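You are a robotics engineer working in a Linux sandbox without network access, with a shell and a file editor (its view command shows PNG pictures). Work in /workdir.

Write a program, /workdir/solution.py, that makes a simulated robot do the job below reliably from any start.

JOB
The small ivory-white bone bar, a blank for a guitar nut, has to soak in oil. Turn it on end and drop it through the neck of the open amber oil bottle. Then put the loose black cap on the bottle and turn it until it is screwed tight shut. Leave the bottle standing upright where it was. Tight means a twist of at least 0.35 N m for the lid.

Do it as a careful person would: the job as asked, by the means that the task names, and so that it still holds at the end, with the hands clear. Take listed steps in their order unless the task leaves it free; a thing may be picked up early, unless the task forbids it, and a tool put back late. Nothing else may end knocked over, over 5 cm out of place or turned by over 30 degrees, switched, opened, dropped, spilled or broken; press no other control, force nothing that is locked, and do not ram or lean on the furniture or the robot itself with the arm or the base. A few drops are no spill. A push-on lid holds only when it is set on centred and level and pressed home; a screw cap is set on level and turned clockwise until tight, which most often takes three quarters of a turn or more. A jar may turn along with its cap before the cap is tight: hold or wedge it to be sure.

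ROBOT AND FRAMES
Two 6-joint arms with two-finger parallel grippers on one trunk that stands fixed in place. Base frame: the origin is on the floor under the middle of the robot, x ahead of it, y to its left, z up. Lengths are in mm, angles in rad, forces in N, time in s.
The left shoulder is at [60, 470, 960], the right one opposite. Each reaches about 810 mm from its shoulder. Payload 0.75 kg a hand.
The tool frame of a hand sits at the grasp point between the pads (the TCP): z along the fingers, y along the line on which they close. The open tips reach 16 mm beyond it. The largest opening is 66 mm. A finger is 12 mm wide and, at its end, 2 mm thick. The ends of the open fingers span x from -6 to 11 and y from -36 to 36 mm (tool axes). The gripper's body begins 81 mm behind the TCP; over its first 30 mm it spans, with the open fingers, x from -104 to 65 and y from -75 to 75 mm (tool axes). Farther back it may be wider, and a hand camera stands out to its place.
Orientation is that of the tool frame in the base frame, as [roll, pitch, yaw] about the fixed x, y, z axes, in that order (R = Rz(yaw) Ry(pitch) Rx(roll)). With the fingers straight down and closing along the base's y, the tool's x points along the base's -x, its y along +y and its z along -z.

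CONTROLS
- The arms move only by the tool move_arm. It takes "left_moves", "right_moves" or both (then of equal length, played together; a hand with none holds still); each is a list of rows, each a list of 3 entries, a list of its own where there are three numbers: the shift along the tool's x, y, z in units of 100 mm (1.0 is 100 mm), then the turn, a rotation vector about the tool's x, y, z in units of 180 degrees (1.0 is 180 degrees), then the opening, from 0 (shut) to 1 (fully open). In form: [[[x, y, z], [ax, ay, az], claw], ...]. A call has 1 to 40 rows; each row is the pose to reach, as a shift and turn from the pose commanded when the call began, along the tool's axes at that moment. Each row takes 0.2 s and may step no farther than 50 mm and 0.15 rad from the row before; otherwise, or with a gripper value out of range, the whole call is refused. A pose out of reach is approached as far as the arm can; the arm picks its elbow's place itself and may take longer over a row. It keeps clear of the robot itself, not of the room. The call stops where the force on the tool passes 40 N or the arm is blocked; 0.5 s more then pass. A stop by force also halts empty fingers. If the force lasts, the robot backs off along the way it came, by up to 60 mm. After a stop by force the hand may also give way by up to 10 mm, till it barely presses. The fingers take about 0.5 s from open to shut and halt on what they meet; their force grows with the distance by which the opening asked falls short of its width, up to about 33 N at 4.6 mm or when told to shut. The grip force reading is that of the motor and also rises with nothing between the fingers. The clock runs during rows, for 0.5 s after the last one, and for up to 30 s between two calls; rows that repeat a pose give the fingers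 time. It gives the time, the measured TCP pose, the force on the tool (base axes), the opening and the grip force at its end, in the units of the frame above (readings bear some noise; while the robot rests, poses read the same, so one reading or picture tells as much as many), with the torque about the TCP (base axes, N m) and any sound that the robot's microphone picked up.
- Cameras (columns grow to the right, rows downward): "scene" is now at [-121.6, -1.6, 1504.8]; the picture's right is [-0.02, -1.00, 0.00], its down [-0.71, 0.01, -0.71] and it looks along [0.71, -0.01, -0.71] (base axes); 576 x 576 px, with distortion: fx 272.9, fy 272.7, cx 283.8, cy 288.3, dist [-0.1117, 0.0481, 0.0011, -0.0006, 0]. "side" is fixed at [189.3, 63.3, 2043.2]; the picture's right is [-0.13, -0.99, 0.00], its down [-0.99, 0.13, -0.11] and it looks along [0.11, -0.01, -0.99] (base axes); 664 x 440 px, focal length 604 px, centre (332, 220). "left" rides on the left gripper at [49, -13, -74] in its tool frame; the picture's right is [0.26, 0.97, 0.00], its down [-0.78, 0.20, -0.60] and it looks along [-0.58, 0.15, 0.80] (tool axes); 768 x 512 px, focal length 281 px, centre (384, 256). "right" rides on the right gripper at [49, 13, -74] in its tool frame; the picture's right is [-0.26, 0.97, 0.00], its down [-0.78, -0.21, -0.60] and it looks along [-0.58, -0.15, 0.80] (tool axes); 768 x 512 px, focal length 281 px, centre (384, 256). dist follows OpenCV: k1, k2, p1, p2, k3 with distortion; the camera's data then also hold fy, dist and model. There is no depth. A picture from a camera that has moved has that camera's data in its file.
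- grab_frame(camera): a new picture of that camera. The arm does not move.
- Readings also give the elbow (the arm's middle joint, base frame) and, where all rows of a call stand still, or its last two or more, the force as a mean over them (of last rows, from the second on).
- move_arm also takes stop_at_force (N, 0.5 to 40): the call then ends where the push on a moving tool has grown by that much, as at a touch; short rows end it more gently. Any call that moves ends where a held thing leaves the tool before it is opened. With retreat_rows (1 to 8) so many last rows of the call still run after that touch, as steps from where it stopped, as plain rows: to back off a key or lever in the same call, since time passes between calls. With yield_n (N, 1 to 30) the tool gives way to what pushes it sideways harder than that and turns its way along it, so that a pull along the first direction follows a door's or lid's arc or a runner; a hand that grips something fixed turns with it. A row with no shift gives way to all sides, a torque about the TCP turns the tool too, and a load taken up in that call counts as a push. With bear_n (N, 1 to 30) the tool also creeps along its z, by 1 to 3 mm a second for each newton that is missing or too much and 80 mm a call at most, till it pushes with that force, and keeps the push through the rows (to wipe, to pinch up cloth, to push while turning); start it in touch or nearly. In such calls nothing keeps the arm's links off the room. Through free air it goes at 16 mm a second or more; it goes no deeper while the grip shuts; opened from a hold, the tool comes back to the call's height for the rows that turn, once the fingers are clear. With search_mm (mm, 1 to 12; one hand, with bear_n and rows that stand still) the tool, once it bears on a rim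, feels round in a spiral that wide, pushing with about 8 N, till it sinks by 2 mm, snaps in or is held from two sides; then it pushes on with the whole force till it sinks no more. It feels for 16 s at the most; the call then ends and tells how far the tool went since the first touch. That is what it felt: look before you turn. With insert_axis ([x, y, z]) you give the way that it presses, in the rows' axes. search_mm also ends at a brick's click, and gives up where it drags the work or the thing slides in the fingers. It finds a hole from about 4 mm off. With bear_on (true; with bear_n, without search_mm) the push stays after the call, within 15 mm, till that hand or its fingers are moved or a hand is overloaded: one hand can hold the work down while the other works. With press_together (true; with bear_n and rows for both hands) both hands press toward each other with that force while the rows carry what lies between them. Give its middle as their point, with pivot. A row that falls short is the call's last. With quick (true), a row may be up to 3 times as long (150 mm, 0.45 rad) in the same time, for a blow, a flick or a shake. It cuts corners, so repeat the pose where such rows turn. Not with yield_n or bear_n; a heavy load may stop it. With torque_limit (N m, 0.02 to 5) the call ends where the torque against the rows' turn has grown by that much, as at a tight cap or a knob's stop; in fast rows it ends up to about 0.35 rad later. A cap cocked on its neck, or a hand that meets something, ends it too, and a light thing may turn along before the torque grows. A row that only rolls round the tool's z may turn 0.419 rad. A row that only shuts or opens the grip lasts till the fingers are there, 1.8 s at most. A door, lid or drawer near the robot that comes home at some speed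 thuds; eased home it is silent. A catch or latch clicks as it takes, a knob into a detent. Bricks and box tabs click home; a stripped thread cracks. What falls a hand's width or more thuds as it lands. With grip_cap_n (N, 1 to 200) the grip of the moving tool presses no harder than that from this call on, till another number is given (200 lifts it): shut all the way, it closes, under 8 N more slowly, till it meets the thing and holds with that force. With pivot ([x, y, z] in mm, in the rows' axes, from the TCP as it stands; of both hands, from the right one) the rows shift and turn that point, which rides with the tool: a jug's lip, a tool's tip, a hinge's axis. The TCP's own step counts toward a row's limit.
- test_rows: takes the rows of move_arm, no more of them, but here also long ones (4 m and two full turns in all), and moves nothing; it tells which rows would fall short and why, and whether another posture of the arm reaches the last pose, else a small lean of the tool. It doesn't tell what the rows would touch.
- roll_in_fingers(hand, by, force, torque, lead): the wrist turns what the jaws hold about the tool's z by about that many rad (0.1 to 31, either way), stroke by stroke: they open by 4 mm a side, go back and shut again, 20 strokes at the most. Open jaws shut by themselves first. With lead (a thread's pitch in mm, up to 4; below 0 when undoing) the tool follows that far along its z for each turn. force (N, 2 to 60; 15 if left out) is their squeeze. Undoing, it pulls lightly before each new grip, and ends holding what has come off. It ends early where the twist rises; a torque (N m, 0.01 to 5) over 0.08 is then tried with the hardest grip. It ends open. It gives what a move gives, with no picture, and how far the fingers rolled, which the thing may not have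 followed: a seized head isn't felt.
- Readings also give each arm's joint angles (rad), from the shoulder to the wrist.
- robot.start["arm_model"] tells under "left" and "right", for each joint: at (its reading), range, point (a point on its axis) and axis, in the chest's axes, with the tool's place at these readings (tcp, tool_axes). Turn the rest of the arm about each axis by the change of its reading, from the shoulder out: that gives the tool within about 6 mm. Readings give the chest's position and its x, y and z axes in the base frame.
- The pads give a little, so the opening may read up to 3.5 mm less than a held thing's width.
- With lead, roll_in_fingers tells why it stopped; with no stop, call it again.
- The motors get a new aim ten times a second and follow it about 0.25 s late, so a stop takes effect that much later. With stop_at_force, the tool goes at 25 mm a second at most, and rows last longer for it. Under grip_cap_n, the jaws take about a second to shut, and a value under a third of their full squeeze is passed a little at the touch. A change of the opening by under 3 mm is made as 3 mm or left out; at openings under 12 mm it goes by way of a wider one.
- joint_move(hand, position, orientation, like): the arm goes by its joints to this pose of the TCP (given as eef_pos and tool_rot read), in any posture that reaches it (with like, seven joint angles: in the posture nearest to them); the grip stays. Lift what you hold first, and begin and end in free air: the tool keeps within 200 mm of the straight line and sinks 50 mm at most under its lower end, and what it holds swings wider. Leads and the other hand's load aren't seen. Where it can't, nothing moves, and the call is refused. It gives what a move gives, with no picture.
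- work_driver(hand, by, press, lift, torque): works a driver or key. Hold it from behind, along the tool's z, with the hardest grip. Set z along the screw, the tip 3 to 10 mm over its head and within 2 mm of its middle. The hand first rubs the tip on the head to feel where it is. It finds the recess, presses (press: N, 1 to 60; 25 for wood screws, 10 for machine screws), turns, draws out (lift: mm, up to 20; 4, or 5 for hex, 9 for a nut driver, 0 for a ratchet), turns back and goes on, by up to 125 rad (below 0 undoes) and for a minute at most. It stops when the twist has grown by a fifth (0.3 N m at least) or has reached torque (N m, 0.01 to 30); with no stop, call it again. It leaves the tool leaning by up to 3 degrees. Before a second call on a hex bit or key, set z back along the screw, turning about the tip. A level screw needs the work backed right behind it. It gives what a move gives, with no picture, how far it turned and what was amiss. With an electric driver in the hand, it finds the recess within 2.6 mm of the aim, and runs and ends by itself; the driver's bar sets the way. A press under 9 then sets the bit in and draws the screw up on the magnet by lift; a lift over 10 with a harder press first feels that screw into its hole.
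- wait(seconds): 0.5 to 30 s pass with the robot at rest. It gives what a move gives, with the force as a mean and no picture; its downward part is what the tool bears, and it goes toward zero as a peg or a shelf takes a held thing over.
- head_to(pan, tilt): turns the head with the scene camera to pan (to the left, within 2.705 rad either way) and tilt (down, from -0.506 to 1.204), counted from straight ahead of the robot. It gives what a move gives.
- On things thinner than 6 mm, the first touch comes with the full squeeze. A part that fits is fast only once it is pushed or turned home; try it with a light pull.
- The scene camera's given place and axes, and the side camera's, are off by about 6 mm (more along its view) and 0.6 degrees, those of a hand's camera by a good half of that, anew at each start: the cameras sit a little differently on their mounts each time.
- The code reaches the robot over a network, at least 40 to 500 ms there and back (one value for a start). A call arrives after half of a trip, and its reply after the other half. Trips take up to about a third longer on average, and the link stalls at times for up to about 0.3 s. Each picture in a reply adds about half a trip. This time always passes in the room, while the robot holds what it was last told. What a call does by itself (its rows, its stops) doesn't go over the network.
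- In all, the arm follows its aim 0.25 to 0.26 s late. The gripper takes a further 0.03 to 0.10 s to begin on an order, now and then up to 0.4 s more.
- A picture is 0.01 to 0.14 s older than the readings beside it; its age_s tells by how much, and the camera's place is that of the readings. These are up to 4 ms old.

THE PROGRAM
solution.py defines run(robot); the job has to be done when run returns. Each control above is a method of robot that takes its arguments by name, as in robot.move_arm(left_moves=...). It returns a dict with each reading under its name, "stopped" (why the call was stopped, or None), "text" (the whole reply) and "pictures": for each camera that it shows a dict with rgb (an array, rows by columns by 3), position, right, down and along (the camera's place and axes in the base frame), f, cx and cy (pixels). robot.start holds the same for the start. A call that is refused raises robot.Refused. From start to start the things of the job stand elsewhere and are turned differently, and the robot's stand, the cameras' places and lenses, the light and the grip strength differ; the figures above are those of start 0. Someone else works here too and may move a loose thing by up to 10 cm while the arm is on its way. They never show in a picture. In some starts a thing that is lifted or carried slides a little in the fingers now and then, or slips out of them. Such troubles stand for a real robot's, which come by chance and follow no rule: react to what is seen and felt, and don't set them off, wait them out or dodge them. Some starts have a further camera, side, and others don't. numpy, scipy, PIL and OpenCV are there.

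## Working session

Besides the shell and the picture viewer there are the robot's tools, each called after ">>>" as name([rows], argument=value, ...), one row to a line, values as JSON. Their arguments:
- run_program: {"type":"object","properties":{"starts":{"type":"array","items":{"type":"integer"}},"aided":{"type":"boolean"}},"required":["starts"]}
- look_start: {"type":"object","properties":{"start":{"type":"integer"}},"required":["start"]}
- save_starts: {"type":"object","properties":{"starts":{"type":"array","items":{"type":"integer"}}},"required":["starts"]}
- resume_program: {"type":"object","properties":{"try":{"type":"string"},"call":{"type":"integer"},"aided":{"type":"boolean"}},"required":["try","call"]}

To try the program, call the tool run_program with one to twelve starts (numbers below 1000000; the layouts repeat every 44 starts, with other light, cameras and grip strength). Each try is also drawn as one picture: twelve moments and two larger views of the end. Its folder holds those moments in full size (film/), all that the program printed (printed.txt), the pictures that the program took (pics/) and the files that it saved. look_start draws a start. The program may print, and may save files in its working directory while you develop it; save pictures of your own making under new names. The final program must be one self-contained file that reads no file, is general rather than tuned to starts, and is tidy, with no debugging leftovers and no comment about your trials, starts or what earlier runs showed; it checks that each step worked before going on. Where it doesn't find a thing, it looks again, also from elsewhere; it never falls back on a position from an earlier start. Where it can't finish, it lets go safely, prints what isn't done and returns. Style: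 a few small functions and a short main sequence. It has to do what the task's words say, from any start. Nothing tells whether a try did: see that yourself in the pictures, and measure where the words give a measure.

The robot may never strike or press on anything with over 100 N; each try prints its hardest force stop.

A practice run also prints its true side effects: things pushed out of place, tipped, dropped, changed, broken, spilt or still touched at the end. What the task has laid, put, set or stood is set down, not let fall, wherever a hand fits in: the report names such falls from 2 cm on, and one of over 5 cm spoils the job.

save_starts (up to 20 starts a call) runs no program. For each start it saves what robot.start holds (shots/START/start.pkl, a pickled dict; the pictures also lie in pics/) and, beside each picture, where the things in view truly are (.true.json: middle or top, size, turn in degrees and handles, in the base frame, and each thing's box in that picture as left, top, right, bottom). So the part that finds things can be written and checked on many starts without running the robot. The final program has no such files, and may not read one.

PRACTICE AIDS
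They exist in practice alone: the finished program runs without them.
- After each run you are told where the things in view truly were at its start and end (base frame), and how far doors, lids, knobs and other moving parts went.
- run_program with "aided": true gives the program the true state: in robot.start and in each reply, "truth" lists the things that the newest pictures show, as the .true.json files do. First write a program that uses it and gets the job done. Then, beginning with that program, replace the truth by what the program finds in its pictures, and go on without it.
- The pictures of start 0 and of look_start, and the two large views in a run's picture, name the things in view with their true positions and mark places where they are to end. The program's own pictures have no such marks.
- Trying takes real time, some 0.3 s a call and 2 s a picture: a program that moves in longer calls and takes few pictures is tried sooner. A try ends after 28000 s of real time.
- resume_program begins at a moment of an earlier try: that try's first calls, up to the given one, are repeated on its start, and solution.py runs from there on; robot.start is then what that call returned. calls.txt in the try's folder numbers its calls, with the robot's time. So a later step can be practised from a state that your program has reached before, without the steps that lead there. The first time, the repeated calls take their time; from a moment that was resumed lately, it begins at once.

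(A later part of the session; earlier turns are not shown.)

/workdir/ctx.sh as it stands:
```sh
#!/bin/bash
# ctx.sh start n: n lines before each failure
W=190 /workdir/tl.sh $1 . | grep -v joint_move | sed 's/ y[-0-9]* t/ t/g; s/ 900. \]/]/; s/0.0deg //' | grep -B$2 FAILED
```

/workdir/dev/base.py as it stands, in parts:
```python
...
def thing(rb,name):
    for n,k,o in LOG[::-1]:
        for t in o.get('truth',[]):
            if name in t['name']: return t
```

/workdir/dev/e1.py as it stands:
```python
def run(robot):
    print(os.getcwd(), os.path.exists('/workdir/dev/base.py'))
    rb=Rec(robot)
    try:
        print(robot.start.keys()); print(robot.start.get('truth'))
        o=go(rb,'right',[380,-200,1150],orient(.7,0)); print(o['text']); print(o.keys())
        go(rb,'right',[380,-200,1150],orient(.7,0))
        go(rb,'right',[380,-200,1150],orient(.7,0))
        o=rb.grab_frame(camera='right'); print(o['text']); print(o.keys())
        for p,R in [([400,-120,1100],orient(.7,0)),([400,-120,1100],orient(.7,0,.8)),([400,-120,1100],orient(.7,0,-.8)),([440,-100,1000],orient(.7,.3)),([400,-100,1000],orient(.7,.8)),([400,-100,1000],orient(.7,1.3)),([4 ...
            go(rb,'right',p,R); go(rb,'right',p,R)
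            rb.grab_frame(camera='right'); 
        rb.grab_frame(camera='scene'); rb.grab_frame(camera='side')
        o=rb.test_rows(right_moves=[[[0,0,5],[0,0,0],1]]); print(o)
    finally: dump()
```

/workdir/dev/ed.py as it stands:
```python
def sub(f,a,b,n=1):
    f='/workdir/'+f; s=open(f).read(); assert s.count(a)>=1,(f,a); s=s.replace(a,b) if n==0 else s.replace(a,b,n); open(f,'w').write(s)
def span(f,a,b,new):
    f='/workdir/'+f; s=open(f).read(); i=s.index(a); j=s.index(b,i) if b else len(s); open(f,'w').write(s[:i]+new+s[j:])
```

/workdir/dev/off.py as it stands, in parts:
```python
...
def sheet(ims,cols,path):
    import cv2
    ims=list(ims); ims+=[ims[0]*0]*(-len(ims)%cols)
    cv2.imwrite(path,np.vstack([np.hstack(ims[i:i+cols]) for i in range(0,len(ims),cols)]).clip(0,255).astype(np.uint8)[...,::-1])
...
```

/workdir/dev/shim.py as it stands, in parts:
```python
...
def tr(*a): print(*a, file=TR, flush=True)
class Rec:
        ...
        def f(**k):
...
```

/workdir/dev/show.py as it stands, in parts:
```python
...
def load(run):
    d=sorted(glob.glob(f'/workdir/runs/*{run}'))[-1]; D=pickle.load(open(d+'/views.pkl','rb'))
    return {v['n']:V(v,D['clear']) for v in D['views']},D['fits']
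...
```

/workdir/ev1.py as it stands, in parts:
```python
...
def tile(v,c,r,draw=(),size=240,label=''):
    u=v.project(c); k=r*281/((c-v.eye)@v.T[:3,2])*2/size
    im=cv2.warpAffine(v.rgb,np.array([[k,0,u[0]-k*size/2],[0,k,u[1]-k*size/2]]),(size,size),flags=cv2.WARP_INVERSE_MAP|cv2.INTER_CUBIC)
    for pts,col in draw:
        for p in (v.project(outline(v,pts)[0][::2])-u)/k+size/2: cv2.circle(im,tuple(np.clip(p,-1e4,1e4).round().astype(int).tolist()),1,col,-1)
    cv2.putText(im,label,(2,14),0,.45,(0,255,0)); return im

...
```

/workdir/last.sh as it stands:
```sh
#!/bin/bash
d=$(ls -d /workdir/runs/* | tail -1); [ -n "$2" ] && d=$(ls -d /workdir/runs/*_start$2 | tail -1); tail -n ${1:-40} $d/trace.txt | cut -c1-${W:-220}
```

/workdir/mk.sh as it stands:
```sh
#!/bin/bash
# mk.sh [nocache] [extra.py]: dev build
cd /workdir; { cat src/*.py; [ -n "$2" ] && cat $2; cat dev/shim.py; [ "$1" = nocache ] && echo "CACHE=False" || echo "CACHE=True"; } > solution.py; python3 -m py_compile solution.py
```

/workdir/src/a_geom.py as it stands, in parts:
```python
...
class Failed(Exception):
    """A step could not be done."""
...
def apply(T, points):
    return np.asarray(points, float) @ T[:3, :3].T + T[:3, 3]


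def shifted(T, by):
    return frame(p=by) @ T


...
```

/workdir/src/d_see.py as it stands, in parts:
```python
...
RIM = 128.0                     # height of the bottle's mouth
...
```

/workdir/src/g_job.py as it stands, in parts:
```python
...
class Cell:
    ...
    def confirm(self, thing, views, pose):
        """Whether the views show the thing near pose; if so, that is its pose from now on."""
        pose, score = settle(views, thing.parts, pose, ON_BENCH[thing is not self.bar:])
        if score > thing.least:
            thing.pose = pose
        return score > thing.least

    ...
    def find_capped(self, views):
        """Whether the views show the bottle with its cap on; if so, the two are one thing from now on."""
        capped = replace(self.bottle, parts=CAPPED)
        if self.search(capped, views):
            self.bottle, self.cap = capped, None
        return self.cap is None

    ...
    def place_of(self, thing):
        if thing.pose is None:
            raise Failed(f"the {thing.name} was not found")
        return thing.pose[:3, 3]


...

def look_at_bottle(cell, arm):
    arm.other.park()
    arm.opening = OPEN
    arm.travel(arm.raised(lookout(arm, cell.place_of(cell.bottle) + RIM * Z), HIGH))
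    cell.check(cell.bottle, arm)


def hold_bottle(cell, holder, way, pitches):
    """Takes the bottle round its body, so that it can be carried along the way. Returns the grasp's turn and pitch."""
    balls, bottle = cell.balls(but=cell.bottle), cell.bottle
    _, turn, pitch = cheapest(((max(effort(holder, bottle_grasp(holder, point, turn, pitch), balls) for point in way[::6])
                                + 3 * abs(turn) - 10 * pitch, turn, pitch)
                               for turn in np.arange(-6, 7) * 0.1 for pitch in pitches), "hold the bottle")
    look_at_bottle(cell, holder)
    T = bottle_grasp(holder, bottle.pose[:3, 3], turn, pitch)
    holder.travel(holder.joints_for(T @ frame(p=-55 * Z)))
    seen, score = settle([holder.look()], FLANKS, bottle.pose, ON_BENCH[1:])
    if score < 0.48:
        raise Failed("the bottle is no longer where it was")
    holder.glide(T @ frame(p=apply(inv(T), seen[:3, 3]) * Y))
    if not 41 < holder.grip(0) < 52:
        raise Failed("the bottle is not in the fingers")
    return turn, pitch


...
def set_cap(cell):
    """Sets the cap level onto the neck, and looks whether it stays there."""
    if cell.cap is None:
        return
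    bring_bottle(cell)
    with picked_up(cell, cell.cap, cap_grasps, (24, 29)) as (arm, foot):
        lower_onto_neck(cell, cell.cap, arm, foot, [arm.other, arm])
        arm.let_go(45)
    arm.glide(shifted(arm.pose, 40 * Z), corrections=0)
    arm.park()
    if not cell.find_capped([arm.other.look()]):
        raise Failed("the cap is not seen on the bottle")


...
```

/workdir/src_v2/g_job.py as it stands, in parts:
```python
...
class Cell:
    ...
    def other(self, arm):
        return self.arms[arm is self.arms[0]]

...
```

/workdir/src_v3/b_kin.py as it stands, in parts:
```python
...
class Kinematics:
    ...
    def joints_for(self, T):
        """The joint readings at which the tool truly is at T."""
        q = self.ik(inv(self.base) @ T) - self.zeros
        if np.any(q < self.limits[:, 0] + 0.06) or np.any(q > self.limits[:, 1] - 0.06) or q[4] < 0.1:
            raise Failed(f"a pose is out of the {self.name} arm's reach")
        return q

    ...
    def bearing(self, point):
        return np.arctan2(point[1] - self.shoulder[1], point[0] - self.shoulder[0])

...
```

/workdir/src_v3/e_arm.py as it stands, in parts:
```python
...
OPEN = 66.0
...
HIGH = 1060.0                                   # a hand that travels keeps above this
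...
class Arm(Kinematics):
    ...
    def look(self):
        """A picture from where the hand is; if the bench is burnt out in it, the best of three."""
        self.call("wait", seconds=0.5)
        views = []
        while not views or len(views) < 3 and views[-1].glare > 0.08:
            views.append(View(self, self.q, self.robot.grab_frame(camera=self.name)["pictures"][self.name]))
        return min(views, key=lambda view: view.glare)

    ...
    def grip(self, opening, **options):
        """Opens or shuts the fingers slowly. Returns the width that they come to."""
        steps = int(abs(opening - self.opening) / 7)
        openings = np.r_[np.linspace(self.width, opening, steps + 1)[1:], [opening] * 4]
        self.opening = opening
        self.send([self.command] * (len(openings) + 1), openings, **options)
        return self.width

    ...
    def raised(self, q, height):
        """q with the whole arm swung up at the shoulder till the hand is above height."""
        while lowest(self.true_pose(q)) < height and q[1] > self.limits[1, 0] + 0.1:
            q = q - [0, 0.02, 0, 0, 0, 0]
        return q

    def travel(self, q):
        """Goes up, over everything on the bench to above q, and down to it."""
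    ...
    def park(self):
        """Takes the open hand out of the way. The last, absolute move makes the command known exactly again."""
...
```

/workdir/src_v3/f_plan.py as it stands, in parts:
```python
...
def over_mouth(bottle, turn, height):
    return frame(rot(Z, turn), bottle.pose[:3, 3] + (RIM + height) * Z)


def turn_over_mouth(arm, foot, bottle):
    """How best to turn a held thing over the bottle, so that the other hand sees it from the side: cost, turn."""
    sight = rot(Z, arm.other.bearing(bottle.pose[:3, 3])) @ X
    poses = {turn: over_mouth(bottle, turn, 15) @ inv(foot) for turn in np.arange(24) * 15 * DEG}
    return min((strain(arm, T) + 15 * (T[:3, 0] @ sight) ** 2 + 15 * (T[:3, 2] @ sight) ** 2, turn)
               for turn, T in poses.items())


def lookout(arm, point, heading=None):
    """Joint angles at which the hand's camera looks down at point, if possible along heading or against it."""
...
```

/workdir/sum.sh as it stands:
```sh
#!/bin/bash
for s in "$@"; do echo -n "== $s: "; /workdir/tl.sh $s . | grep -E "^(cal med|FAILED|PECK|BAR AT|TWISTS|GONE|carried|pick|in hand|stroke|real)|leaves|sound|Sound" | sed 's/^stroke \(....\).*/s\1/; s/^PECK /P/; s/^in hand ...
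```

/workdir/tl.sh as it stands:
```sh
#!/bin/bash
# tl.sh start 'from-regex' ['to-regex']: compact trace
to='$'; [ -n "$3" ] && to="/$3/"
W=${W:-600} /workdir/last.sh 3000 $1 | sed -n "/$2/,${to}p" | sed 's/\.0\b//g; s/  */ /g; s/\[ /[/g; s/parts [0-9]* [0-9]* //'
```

```bash
cd /workdir; cat > final.sh <<'E'
#!/bin/bash
# final build: src without the dev lines
cd /workdir; cat src/*.py | grep -v '#DEV' > solution.py; python3 -m py_compile solution.py; cp solution.py final_latest.py; wc -l solution.py
E
chmod +x final.sh; ./final.sh; cp -r src src_v4; ./sum.sh 10 11 13 14 15 16 17 19 21 22 | sed 's/carried/c/g; s/pick //g; s/pitch //g; s/TWISTS \[0,/T[/; s/cal med //'; ./ctx.sh 19 9
```

```text
1010 solution.py
== 10: 0.41|c [1.2 -2.5 3.6] 46.2|bar left 42|H[-4.4 0.3] 1d 0.79|P[0. 0. -7.]|H[0.5 -0. ] -2d 0.74|BAR AT [-0.7 0.1 -11.1]|cap right 48|H[-1.2 0.5] 0d 0.74|P[1. -0. -12.]|s1.79|s1.78|s0.88|T[ 0.47, 0.59] [-0.36, 0.04, -0.22]|c [-2. 5.6 7.5] 45.9|real 1027|
== 11: 0.30|c [0.7 0.5 4.1] 45.4|bar right 42|H[-1.6 -3.5] 0d 0.75|P[-0. 1. -11.]|H[-0.6 0.7] 1d 0.61|BAR AT [-0. 2.6 -16.5]|cap right 16|H[-0.4 -0.2] 0d 0.76|P[-0. -1. -8.]|s1.78|s1.79|s0.87|T[ 0.43, 0.4, 0.47, 0.47, 0.57] [0.16, 0.03, -0.31]|c [-0. -1.7 2.6] 46.1|real 866|
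== 13: 0.36|c [1.5 0.2 1.8] 45.8|bar left 26|H[-1.8 1. ] 1d 0.72|P[-0. -1. -11.]|H[-2.3 -3.1] 7d 0.62|BAR AT [1.5 -3. -20.6]|cap right 40|H[0.3 -0.5] 2d 0.69|P[1. -0. -9.]|s1.78|s1.78|s0.95|T[ 0.48, 0.53, 0.53, 0.65] [0.19, 0.14, -0.37]|c [-2.7 0.5 2.8] 45.8|real 892|
== 14: 0.29|c [1.7 0.6 3. ] 45.9|bar left 10|H[1. 2.4] -1d 0.80|P[0. 1. -11.]|H[-1. 0.1] 2d 0.72|BAR AT [0.5 0.7 -18.3]|cap right 24|H[0.4 -1.1] -1d 0.76|P[2. -1. -9.]|s1.79|s1.78|s0.89|T[ 0.51, 0.55] [0.25, 0.09, -0.32]|c [-0.5 -2.5 4.8] 45.9|real 798|
== 15: 0.25|c [2.7 1.1 0. ] 46.3|bar left 10|H[0.7 -0.2] -1d 0.75|P[-1. 1. -10.]|H[0.2 -1.6] 1d 0.69|BAR AT [-0.4 1.7 -17.7]|cap right 40|H[0.3 -0.3] 2d 0.72|P[0. 0. -9.]|s1.78|s1.78|s0.94|T[ 0.28, 0.36, 0.43, 0.53, 0.54, 0.55] [0.01, 0.09, -0.51]|c [-1.1 -3. 1.4] 46.5|real 954|
== 16: 0.29|c [0.8 -1. 0.2] 46.2|bar left 10|FAILED the bar is no longer where it was|c [-0.4 0.7 -1.4] 46.2|bar right 42|H[-0.2 -0.8] 1d 0.76|P[-0. -0. -10.]|H[0.1 -0.3] -2d 0.61|BAR AT [0.1 0. -15.5]|cap right 40|H[-0.4 -0. ] 1d 0.70|P[1. 3. -0.]|P[4. 3. 0.]|P[3. 2. 0.]|H[0.1 0. ] 1d 0.79|P[-1. -0. -9.]|s1.79|s1.79|s1.79|s0.94|T[ 0.44, 0.56] [-0.04, 0.2, -0.44]|c [0.8 -1.8 0.4] 46.8|real 1092|
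== 17: 0.24|c [4.8 -0.7 2.3] 46.4|bar right 34|H[1.1 -2. ] -1d 0.81|P[1. -1. -12.]|H[-1.2 -0.7] 5d 0.68|BAR AT [2.5 -0.3 -19.7]|cap right 16|H[2.6 -1. ] 1d 0.68|P[3. 1. -3.]|P[2. 2. -2.]|P[1. 1. -6.]|s1.79|s1.78|s0.89|T[ 0.39, 0.43, 0.45, 0.53, 0.53, 0.45, 0.6] [0.13, 0.03, -0.4]|c [-0.9 -2.4 0.9] 46.4|real 853|
== 19: 0.28|c [-0.7 1.1 5.5] 46.4|bar left 10|H[-1.6 0.5] 3d 0.77|P[0. -1. -2.]|P[-1. 0. -2.]|P[-0. -0. -7.]|H[0. -1.7] -0d 0.63|BAR AT [-0.6 -1.6 -11.7]|cap right 40|H[0.6 -0.4] 1d 0.76|P[4. 2. 0.]|P[3. 3. 1.]|P[0. 1. -7.]|FAILED the cap is not seen on the bottle|s1.79|s1.78|s0.89|T[ 0.5, 0.58] [0.29, 0.09, -0.26]|c [-0.8 -0.1 2.2] 44.6|real 903|
== 21: 0.45|c [-0.5 -0.9 6.1] 46.3|bar right 34|H[-0.2 -5. ] 2d 0.80|P[1. 0. -9.]|H[-0.1 1.3] 1d 0.76|BAR AT [1.7 1. -14.3]|cap right 32|H[1. 0.2] 1d 0.74|P[-0. 0. -7.]|s1.78|s1.78|s0.93|T[ 0.5, 0.6] [-0.03, 0.16, -0.47]|c [1.2 -1. 1.2] 45.6|real 875|
== 22: 0.38|c [-0.9 0.7 3.6] 46.1|bar left 10|H[-3.2 1.6] 2d 0.76|P[-1. -0. -12.]|H[0.3 -1.4] -0d 0.65|BAR AT [-2. -0.3 -19.3]|cap right 24|H[1.3 -0.5] 1d 0.79|P[2. 3. -1.]|P[2. 4. 0.]|P[5. 2. -0.]|H[-0.5 0.2] 1d 0.75|P[3. 2. 0.]|P[1. 1. -5.]|s1.79|s1.78|s0.91|T[ 0.5, 0.47, 0.33, 0.41, 0.46, 0.57] [-0.01, 0.17, -0.46]|c [0.3 -2. 2.7] 46.4|real 903|
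#193(1) 342s r grip 45 -> 44.8 0.1N
#194(1) 344s r glide [297.4 -150.3 1080. ] err [-0.2 0.9 0.9] 0.2deg wd408 F[3. 2. -8.]
#198(4) 351s r travel [304. -469. 1161.] q[0. -0.3 1.6 0. 1.9 0. ] err [1.5 0.1 2.7]
 truth #201 blank [300, -149, 917] t90 bottle [299, -149, 964] t0 lid [299, -149, 1026] t0
 settle [201] [300.4 -152.1] moved [-0.2 -1.9 0. ] score 0.50
 settle [201] [425.2 -179.2] moved [0. 0. 0.] score -0.00
 settle [201] [253.2 -190.2] moved [0. -8.7 0. ] score 0.40
 settle [201] [359.4 -173.6] moved [-1.9 6.4 0. ] score 0.23
 settle [201] [276.8 -188.9] moved [-0.4 -8.1 0. ] score 0.29
FAILED the cap is not seen on the bottle
```

```bash
cd /workdir; python3 - <<'E'
import sys; sys.path.insert(0,'/workdir')
from ev1 import *
views,fits=load('030_start19'); v=views[201]; f=[f for f in fits if f[0]==[201]][0]
sheet([tile(v,apply(f[3],120*Z),40,[(apply(f[3],p),(255,0,0)) for p,_ in f[1]],260), tile(v,apply(f[3],120*Z),40,[],260)],2,'pics/m.png')
E
./tl.sh 22 'stroke 0.9' 'travel' | cut -c1-170 | head -20
```

```text
stroke 0.9134906816446984 [299.8 -152.3 1034.6] [299. -151.8 961.6]
#246(1) 465s r grip 40 -> 40.6 0.0N
#248(1) 470s r grip 0 -> 26.6 30.4N
TWISTS [0, 0.5, 0.47, 0.33, 0.41, 0.46, 0.57] [-0.01, 0.17, -0.46]
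#255(1) 483s r grip 40 -> 40 0.1N
 truth #257 blank [300, -149, 926] y-42 t90 bottle [304, -151, 964] y-43 t0 lid [304, -151, 1024] y-18 t0
 truth #258 blank [300, -149, 926] y-42 t90 bottle [304, -151, 964] y-43 t0 lid [304, -151, 1024] y-18 t0
#259(1) 487s r glide [299.3 -152.2 1074.6] err [-0.9 -0.8 -3.1] 0.3deg wd508 F[-9. -12. -10.]
#263(4) 497s r travel [301. -473. 1159.] q[0. -0.3 1.6 0. 1.9 0. ] err [8.7 0.4 -1.6]
```

View /workdir/pics/m.png

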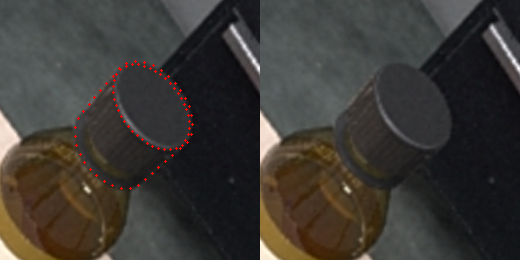

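```bash
cd /workdir; cat > solution.py <<'E'
import numpy as np
def run(robot):
    def truth():
        o = robot.grab_frame(camera="right"); t = o['truth']; t = t['things'] if isinstance(t, dict) else t
        return ['%s z%s y%s' % (x['name'].split()[-1], x['centre'][2], x.get('yaw')) for x in t if x['name'] in ('lid', 'fretboard oil bottle')]
    def roll(a, g):
        o = robot.move_arm(right_moves=[[[0,0,0],[0,0,a/np.pi*k],g] for k in (.5,1,1,1,1)])
        return o['right_wrist_torque'][2], o['left_wrist_torque'][2]
    print('free', [roll(-.04, 40/66)[0] for _ in range(4)], truth())
    robot.move_arm(right_moves=[[[0,0,0],[0,0,0],g] for g in (.5,.4,0,0,0,0)])
    for k in range(14):
        print(roll(-.025, 0), truth() if k % 2 else '')
E
```

```text
(no output)
```

>>> resume_program(try="030_start22", call=256, aided=true)

```text
start 22: the program ran to its end; ended at 521 s after 27 calls; force stops 0; side effects: oil bottle was pushed out of place; oil bottle is still touched; oil bottle/cap is still touched; picture: runs/031_start22/film.png
truly, at the start (base frame, mm): bone nut blank middle [430.0, 121.0, 904.0], turned -5.0 degrees; fretboard oil bottle middle [372.0, -5.0, 964.0], turned -31.0 degrees; mahogany offcut middle [310.0, 538.0, 933.0], turned -135.0 degrees; blue pencil middle [446.0, 457.0, 906.0], turned -162.0 degrees; fret spacing card middle [399.0, 348.0, 902.0], turned -152.0 degrees; inner handscrew handle middle [495.0, 507.0, 927.0], turned to -0.0 degrees (shut 0.0, open 360.0); blue masking tape roll middle [551.0, 422.0, 971.0], turned -90.0 degrees; wooden handscrew clamp middle [533.0, 464.0, 925.0], turned -153.0 degrees; spiral notepad middle [491.0, 565.0, 905.0], turned -156.0 degrees; loose ebony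 fretboard middle [481.0, 652.0, 912.0], turned -177.0 degrees; handscrew jaw middle [569.0, 426.0, 925.0], turned to -0.0 degrees (shut -12.0, open 38.0); green bench mat middle [466.0, 667.0, 901.0], turned -90.0 degrees; outer handscrew handle middle [577.0, 345.0, 926.0], turned to -0.0 degrees (shut 0.0, open 360.0); small glue bottle middle [492.0, 694.0, 911.0], turned -178.0 degrees; guitar neck middle [344.0, 836.0, 976.0], turned 18.0 degrees; black eraser middle [583.0, 704.0, 914.0], turned -84.0 degrees
truly, at the end (base frame, mm): bone nut blank middle [300.0, -150.0, 926.0], turned 177.0 degrees; fretboard oil bottle middle [304.0, -151.0, 964.0], turned -43.0 degrees; lid middle [304.0, -151.0, 1024.0], turned 1.0 degrees; blue bar clamp handle middle [241.0, -42.0, 747.0], turned to -0.0 degrees (shut 0.0, open 360.0); blue bar clamp jaw middle [240.0, 15.0, 734.0], slid to 0.0 (shut 0.0, open 420.0); blue bar clamp pad middle [241.0, 54.0, 747.0], slid to -0.0 (shut 0.0, open 25.0)
truly, parts that move: inner handscrew handle turns from 0 (shut) to 360 (open) degrees: -0 at the start, -0 to -0 on the way, -0 at the end; handscrew jaw turns from -12 (shut) to 38 (open) degrees: -0 at the start, -0 to -0 on the way, -0 at the end; outer handscrew handle turns from 0 (shut) to 360 (open) degrees: -0 at the start, -0 to -0 on the way, -0 at the end; blue bar clamp pad slides from 0 (shut) to 25 (open) mm: -0 at the start, -0 to -0 on the way, -0 at the end; blue bar clamp jaw slides from 0 (shut) to 420 (open) mm: 0 at the start, 0 to 0 on the way, 0 at the end; blue bar clamp handle turns from 0 (shut) to 360 (open) degrees: -0 at the start, -0 to -0 on the way, -0 at the end
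free [-0.04, -0.05, -0.06, -0.03] ['bottle z964.0 y-43.0', 'lid z1024.0 y-18.0']
(-0.34, 0.12) 
(-0.56, 0.34) ['bottle z964.0 y-43.0', 'lid z1024.0 y-17.0']
(-0.5, 0.58) 
(-0.52, 0.54) ['bottle z964.0 y-43.0', 'lid z1024.0 y-14.0']
(-0.44, 0.48) 
(-0.39, 0.44) ['bottle z964.0 y-43.0', 'lid z1024.0 y-11.0']
(-0.29, 0.39) 
(-0.26, 0.33) ['bottle z964.0 y-43.0', 'lid z1024.0 y-8.0']
(-0.25, 0.3) 
(-0.17, 0.22) ['bottle z964.0 y-43.0', 'lid z1024.0 y-5.0']
(-0.11, 0.19) 
(-0.05, 0.18) ['bottle z964.0 y-43.0', 'lid z1024.0 y-2.0']
(-0.05, 0.1) 
(-0.08, 0.07) ['bottle z964.0 y-43.0', 'lid z1024.0 y1.0']
```

```bash
cd /workdir; for r in runs/02[467]_* runs/030_*; do echo -n "${r:5} "; grep -A1 '^carried' $r/trace.txt | grep -v '^--' | sed -E 's/^carried \[ *\S+ +\S+ +(\S+) *\].*/e\1/; s/.*bottle \[\S+ \S+ ([0-9]+)[.0]*\] y\S+ (t[0-9]+).*/z\1\2|/' | tr '\n' ' '; echo; done
```

```text
024_start1 e3.4 z979t1| e8.3 z966t4| 
024_start12 e1.7 z976t0| e5.6 z965t4| 
024_start2 e3.7 z979t1| e4.3 z981t0| 
026_start18 e1.3 z964t2| 
026_start23 e4.9 z980t0| e6.4 z984t1| 
026_start28 e0.9 z978t0| e5.7 z982t1| 
026_start29 e3.6 z982t1| e3.2 z979t0| 
026_start4 e0.9 z976t1| e1. z976t1| 
027_start18 e0.5 z979t0| e4.2 z977t0| e7.8 z964t2| 
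027_start28 e3.5 z981t1| e6.1 z981t1| e5.4 z981t1| e4.9 z980t0| 
027_start3 e1.3 z976t0| e4.8 z982t1| 
027_start6 e4.9 z982t1| e3.5 z976t0| e3. z979t1| 
027_start8 e2. z978t0| 
027_start9 e5.7 z982t0| e2.4 z979t0| 
030_start10 e3.6 z966t3| e7.5 z965t2| 
030_start11 e4.1 z965t2| e2.6 z976t2| 
030_start13 e1.8 z979t1| e2.8 z977t0| 
030_start14 e3. z979t0| e4.8 z981t1| 
030_start15 e0. z973t1| e1.4 z977t0| 
030_start16 e0.2 z974t1| e-1.4 z974t1| e0.4 z977t0| 
030_start17 e2.3 z977t0| e0.9 z975t0| 
030_start19 e5.5 z983t1| e2.2 z977t1| 
030_start21 e6.1 z982t1| e1.2 z977t1| 
030_start22 e3.6 z979t0| e2.7 z980t0| 
```

```bash
cd /workdir; cat > /tmp/e.py <<'E'
import sys; sys.path.insert(0,'/workdir/dev')
from ed import *
span('src/g_job.py','def look_at_bottle','def hold_bottle','''def look_at_bottle(cell, arm):
    """Measures the bottle's place with this hand's camera, if need be from other sides."""
    top = cell.place_of(cell.bottle) + RIM * Z
    arm.other.park()
    arm.opening = OPEN
    for heading in (None, arm.bearing(top) + 0.6, arm.bearing(top) - 0.6):
        arm.travel(arm.raised(lookout(arm, top, heading), HIGH))
        if cell.confirm(cell.bottle, [arm.look()], cell.bottle.pose):
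            return
    raise Failed("the bottle is no longer where it was")


''')
sub('src/g_job.py','''    arm.park()
    if not cell.find_capped([arm.other.look()]):''','''    if not cell.find_capped([arm.look(), arm.other.look()]):''')
E
python3 /tmp/e.py; cat > x3.py <<'E'


# dev: drop the held thing once on the way
import os
_DROP = {10: ('bar', 0.5), 14: ('bar', 1), 21: ('bar', 0.1), 13: ('cap', 0.5), 22: ('cap', 1)}.get(int(os.getcwd().split('start')[-1]))
_lon = lower_onto_neck
def lower_onto_neck(cell, thing, arm, foot, eyes):
    global _DROP
    if _DROP and _DROP[0] == thing.name:
        part, _DROP = _DROP[1], None
        turn = turn_over_mouth(arm, foot, cell.bottle)[1]
        q = arm.joints_for(shifted(over_mouth(cell.bottle, turn, 25), 12 * X) @ inv(foot))
        arm.travel(arm.raised(arm.q + part * (q - arm.q), HIGH) if part < 1 else q)
        arm.grip(50); arm.look(); arm.grip(0); tr('DROPPED')
    return _lon(cell, thing, arm, foot, eyes)
E
./mk.sh c x3.py
```

```text
(no output)
```

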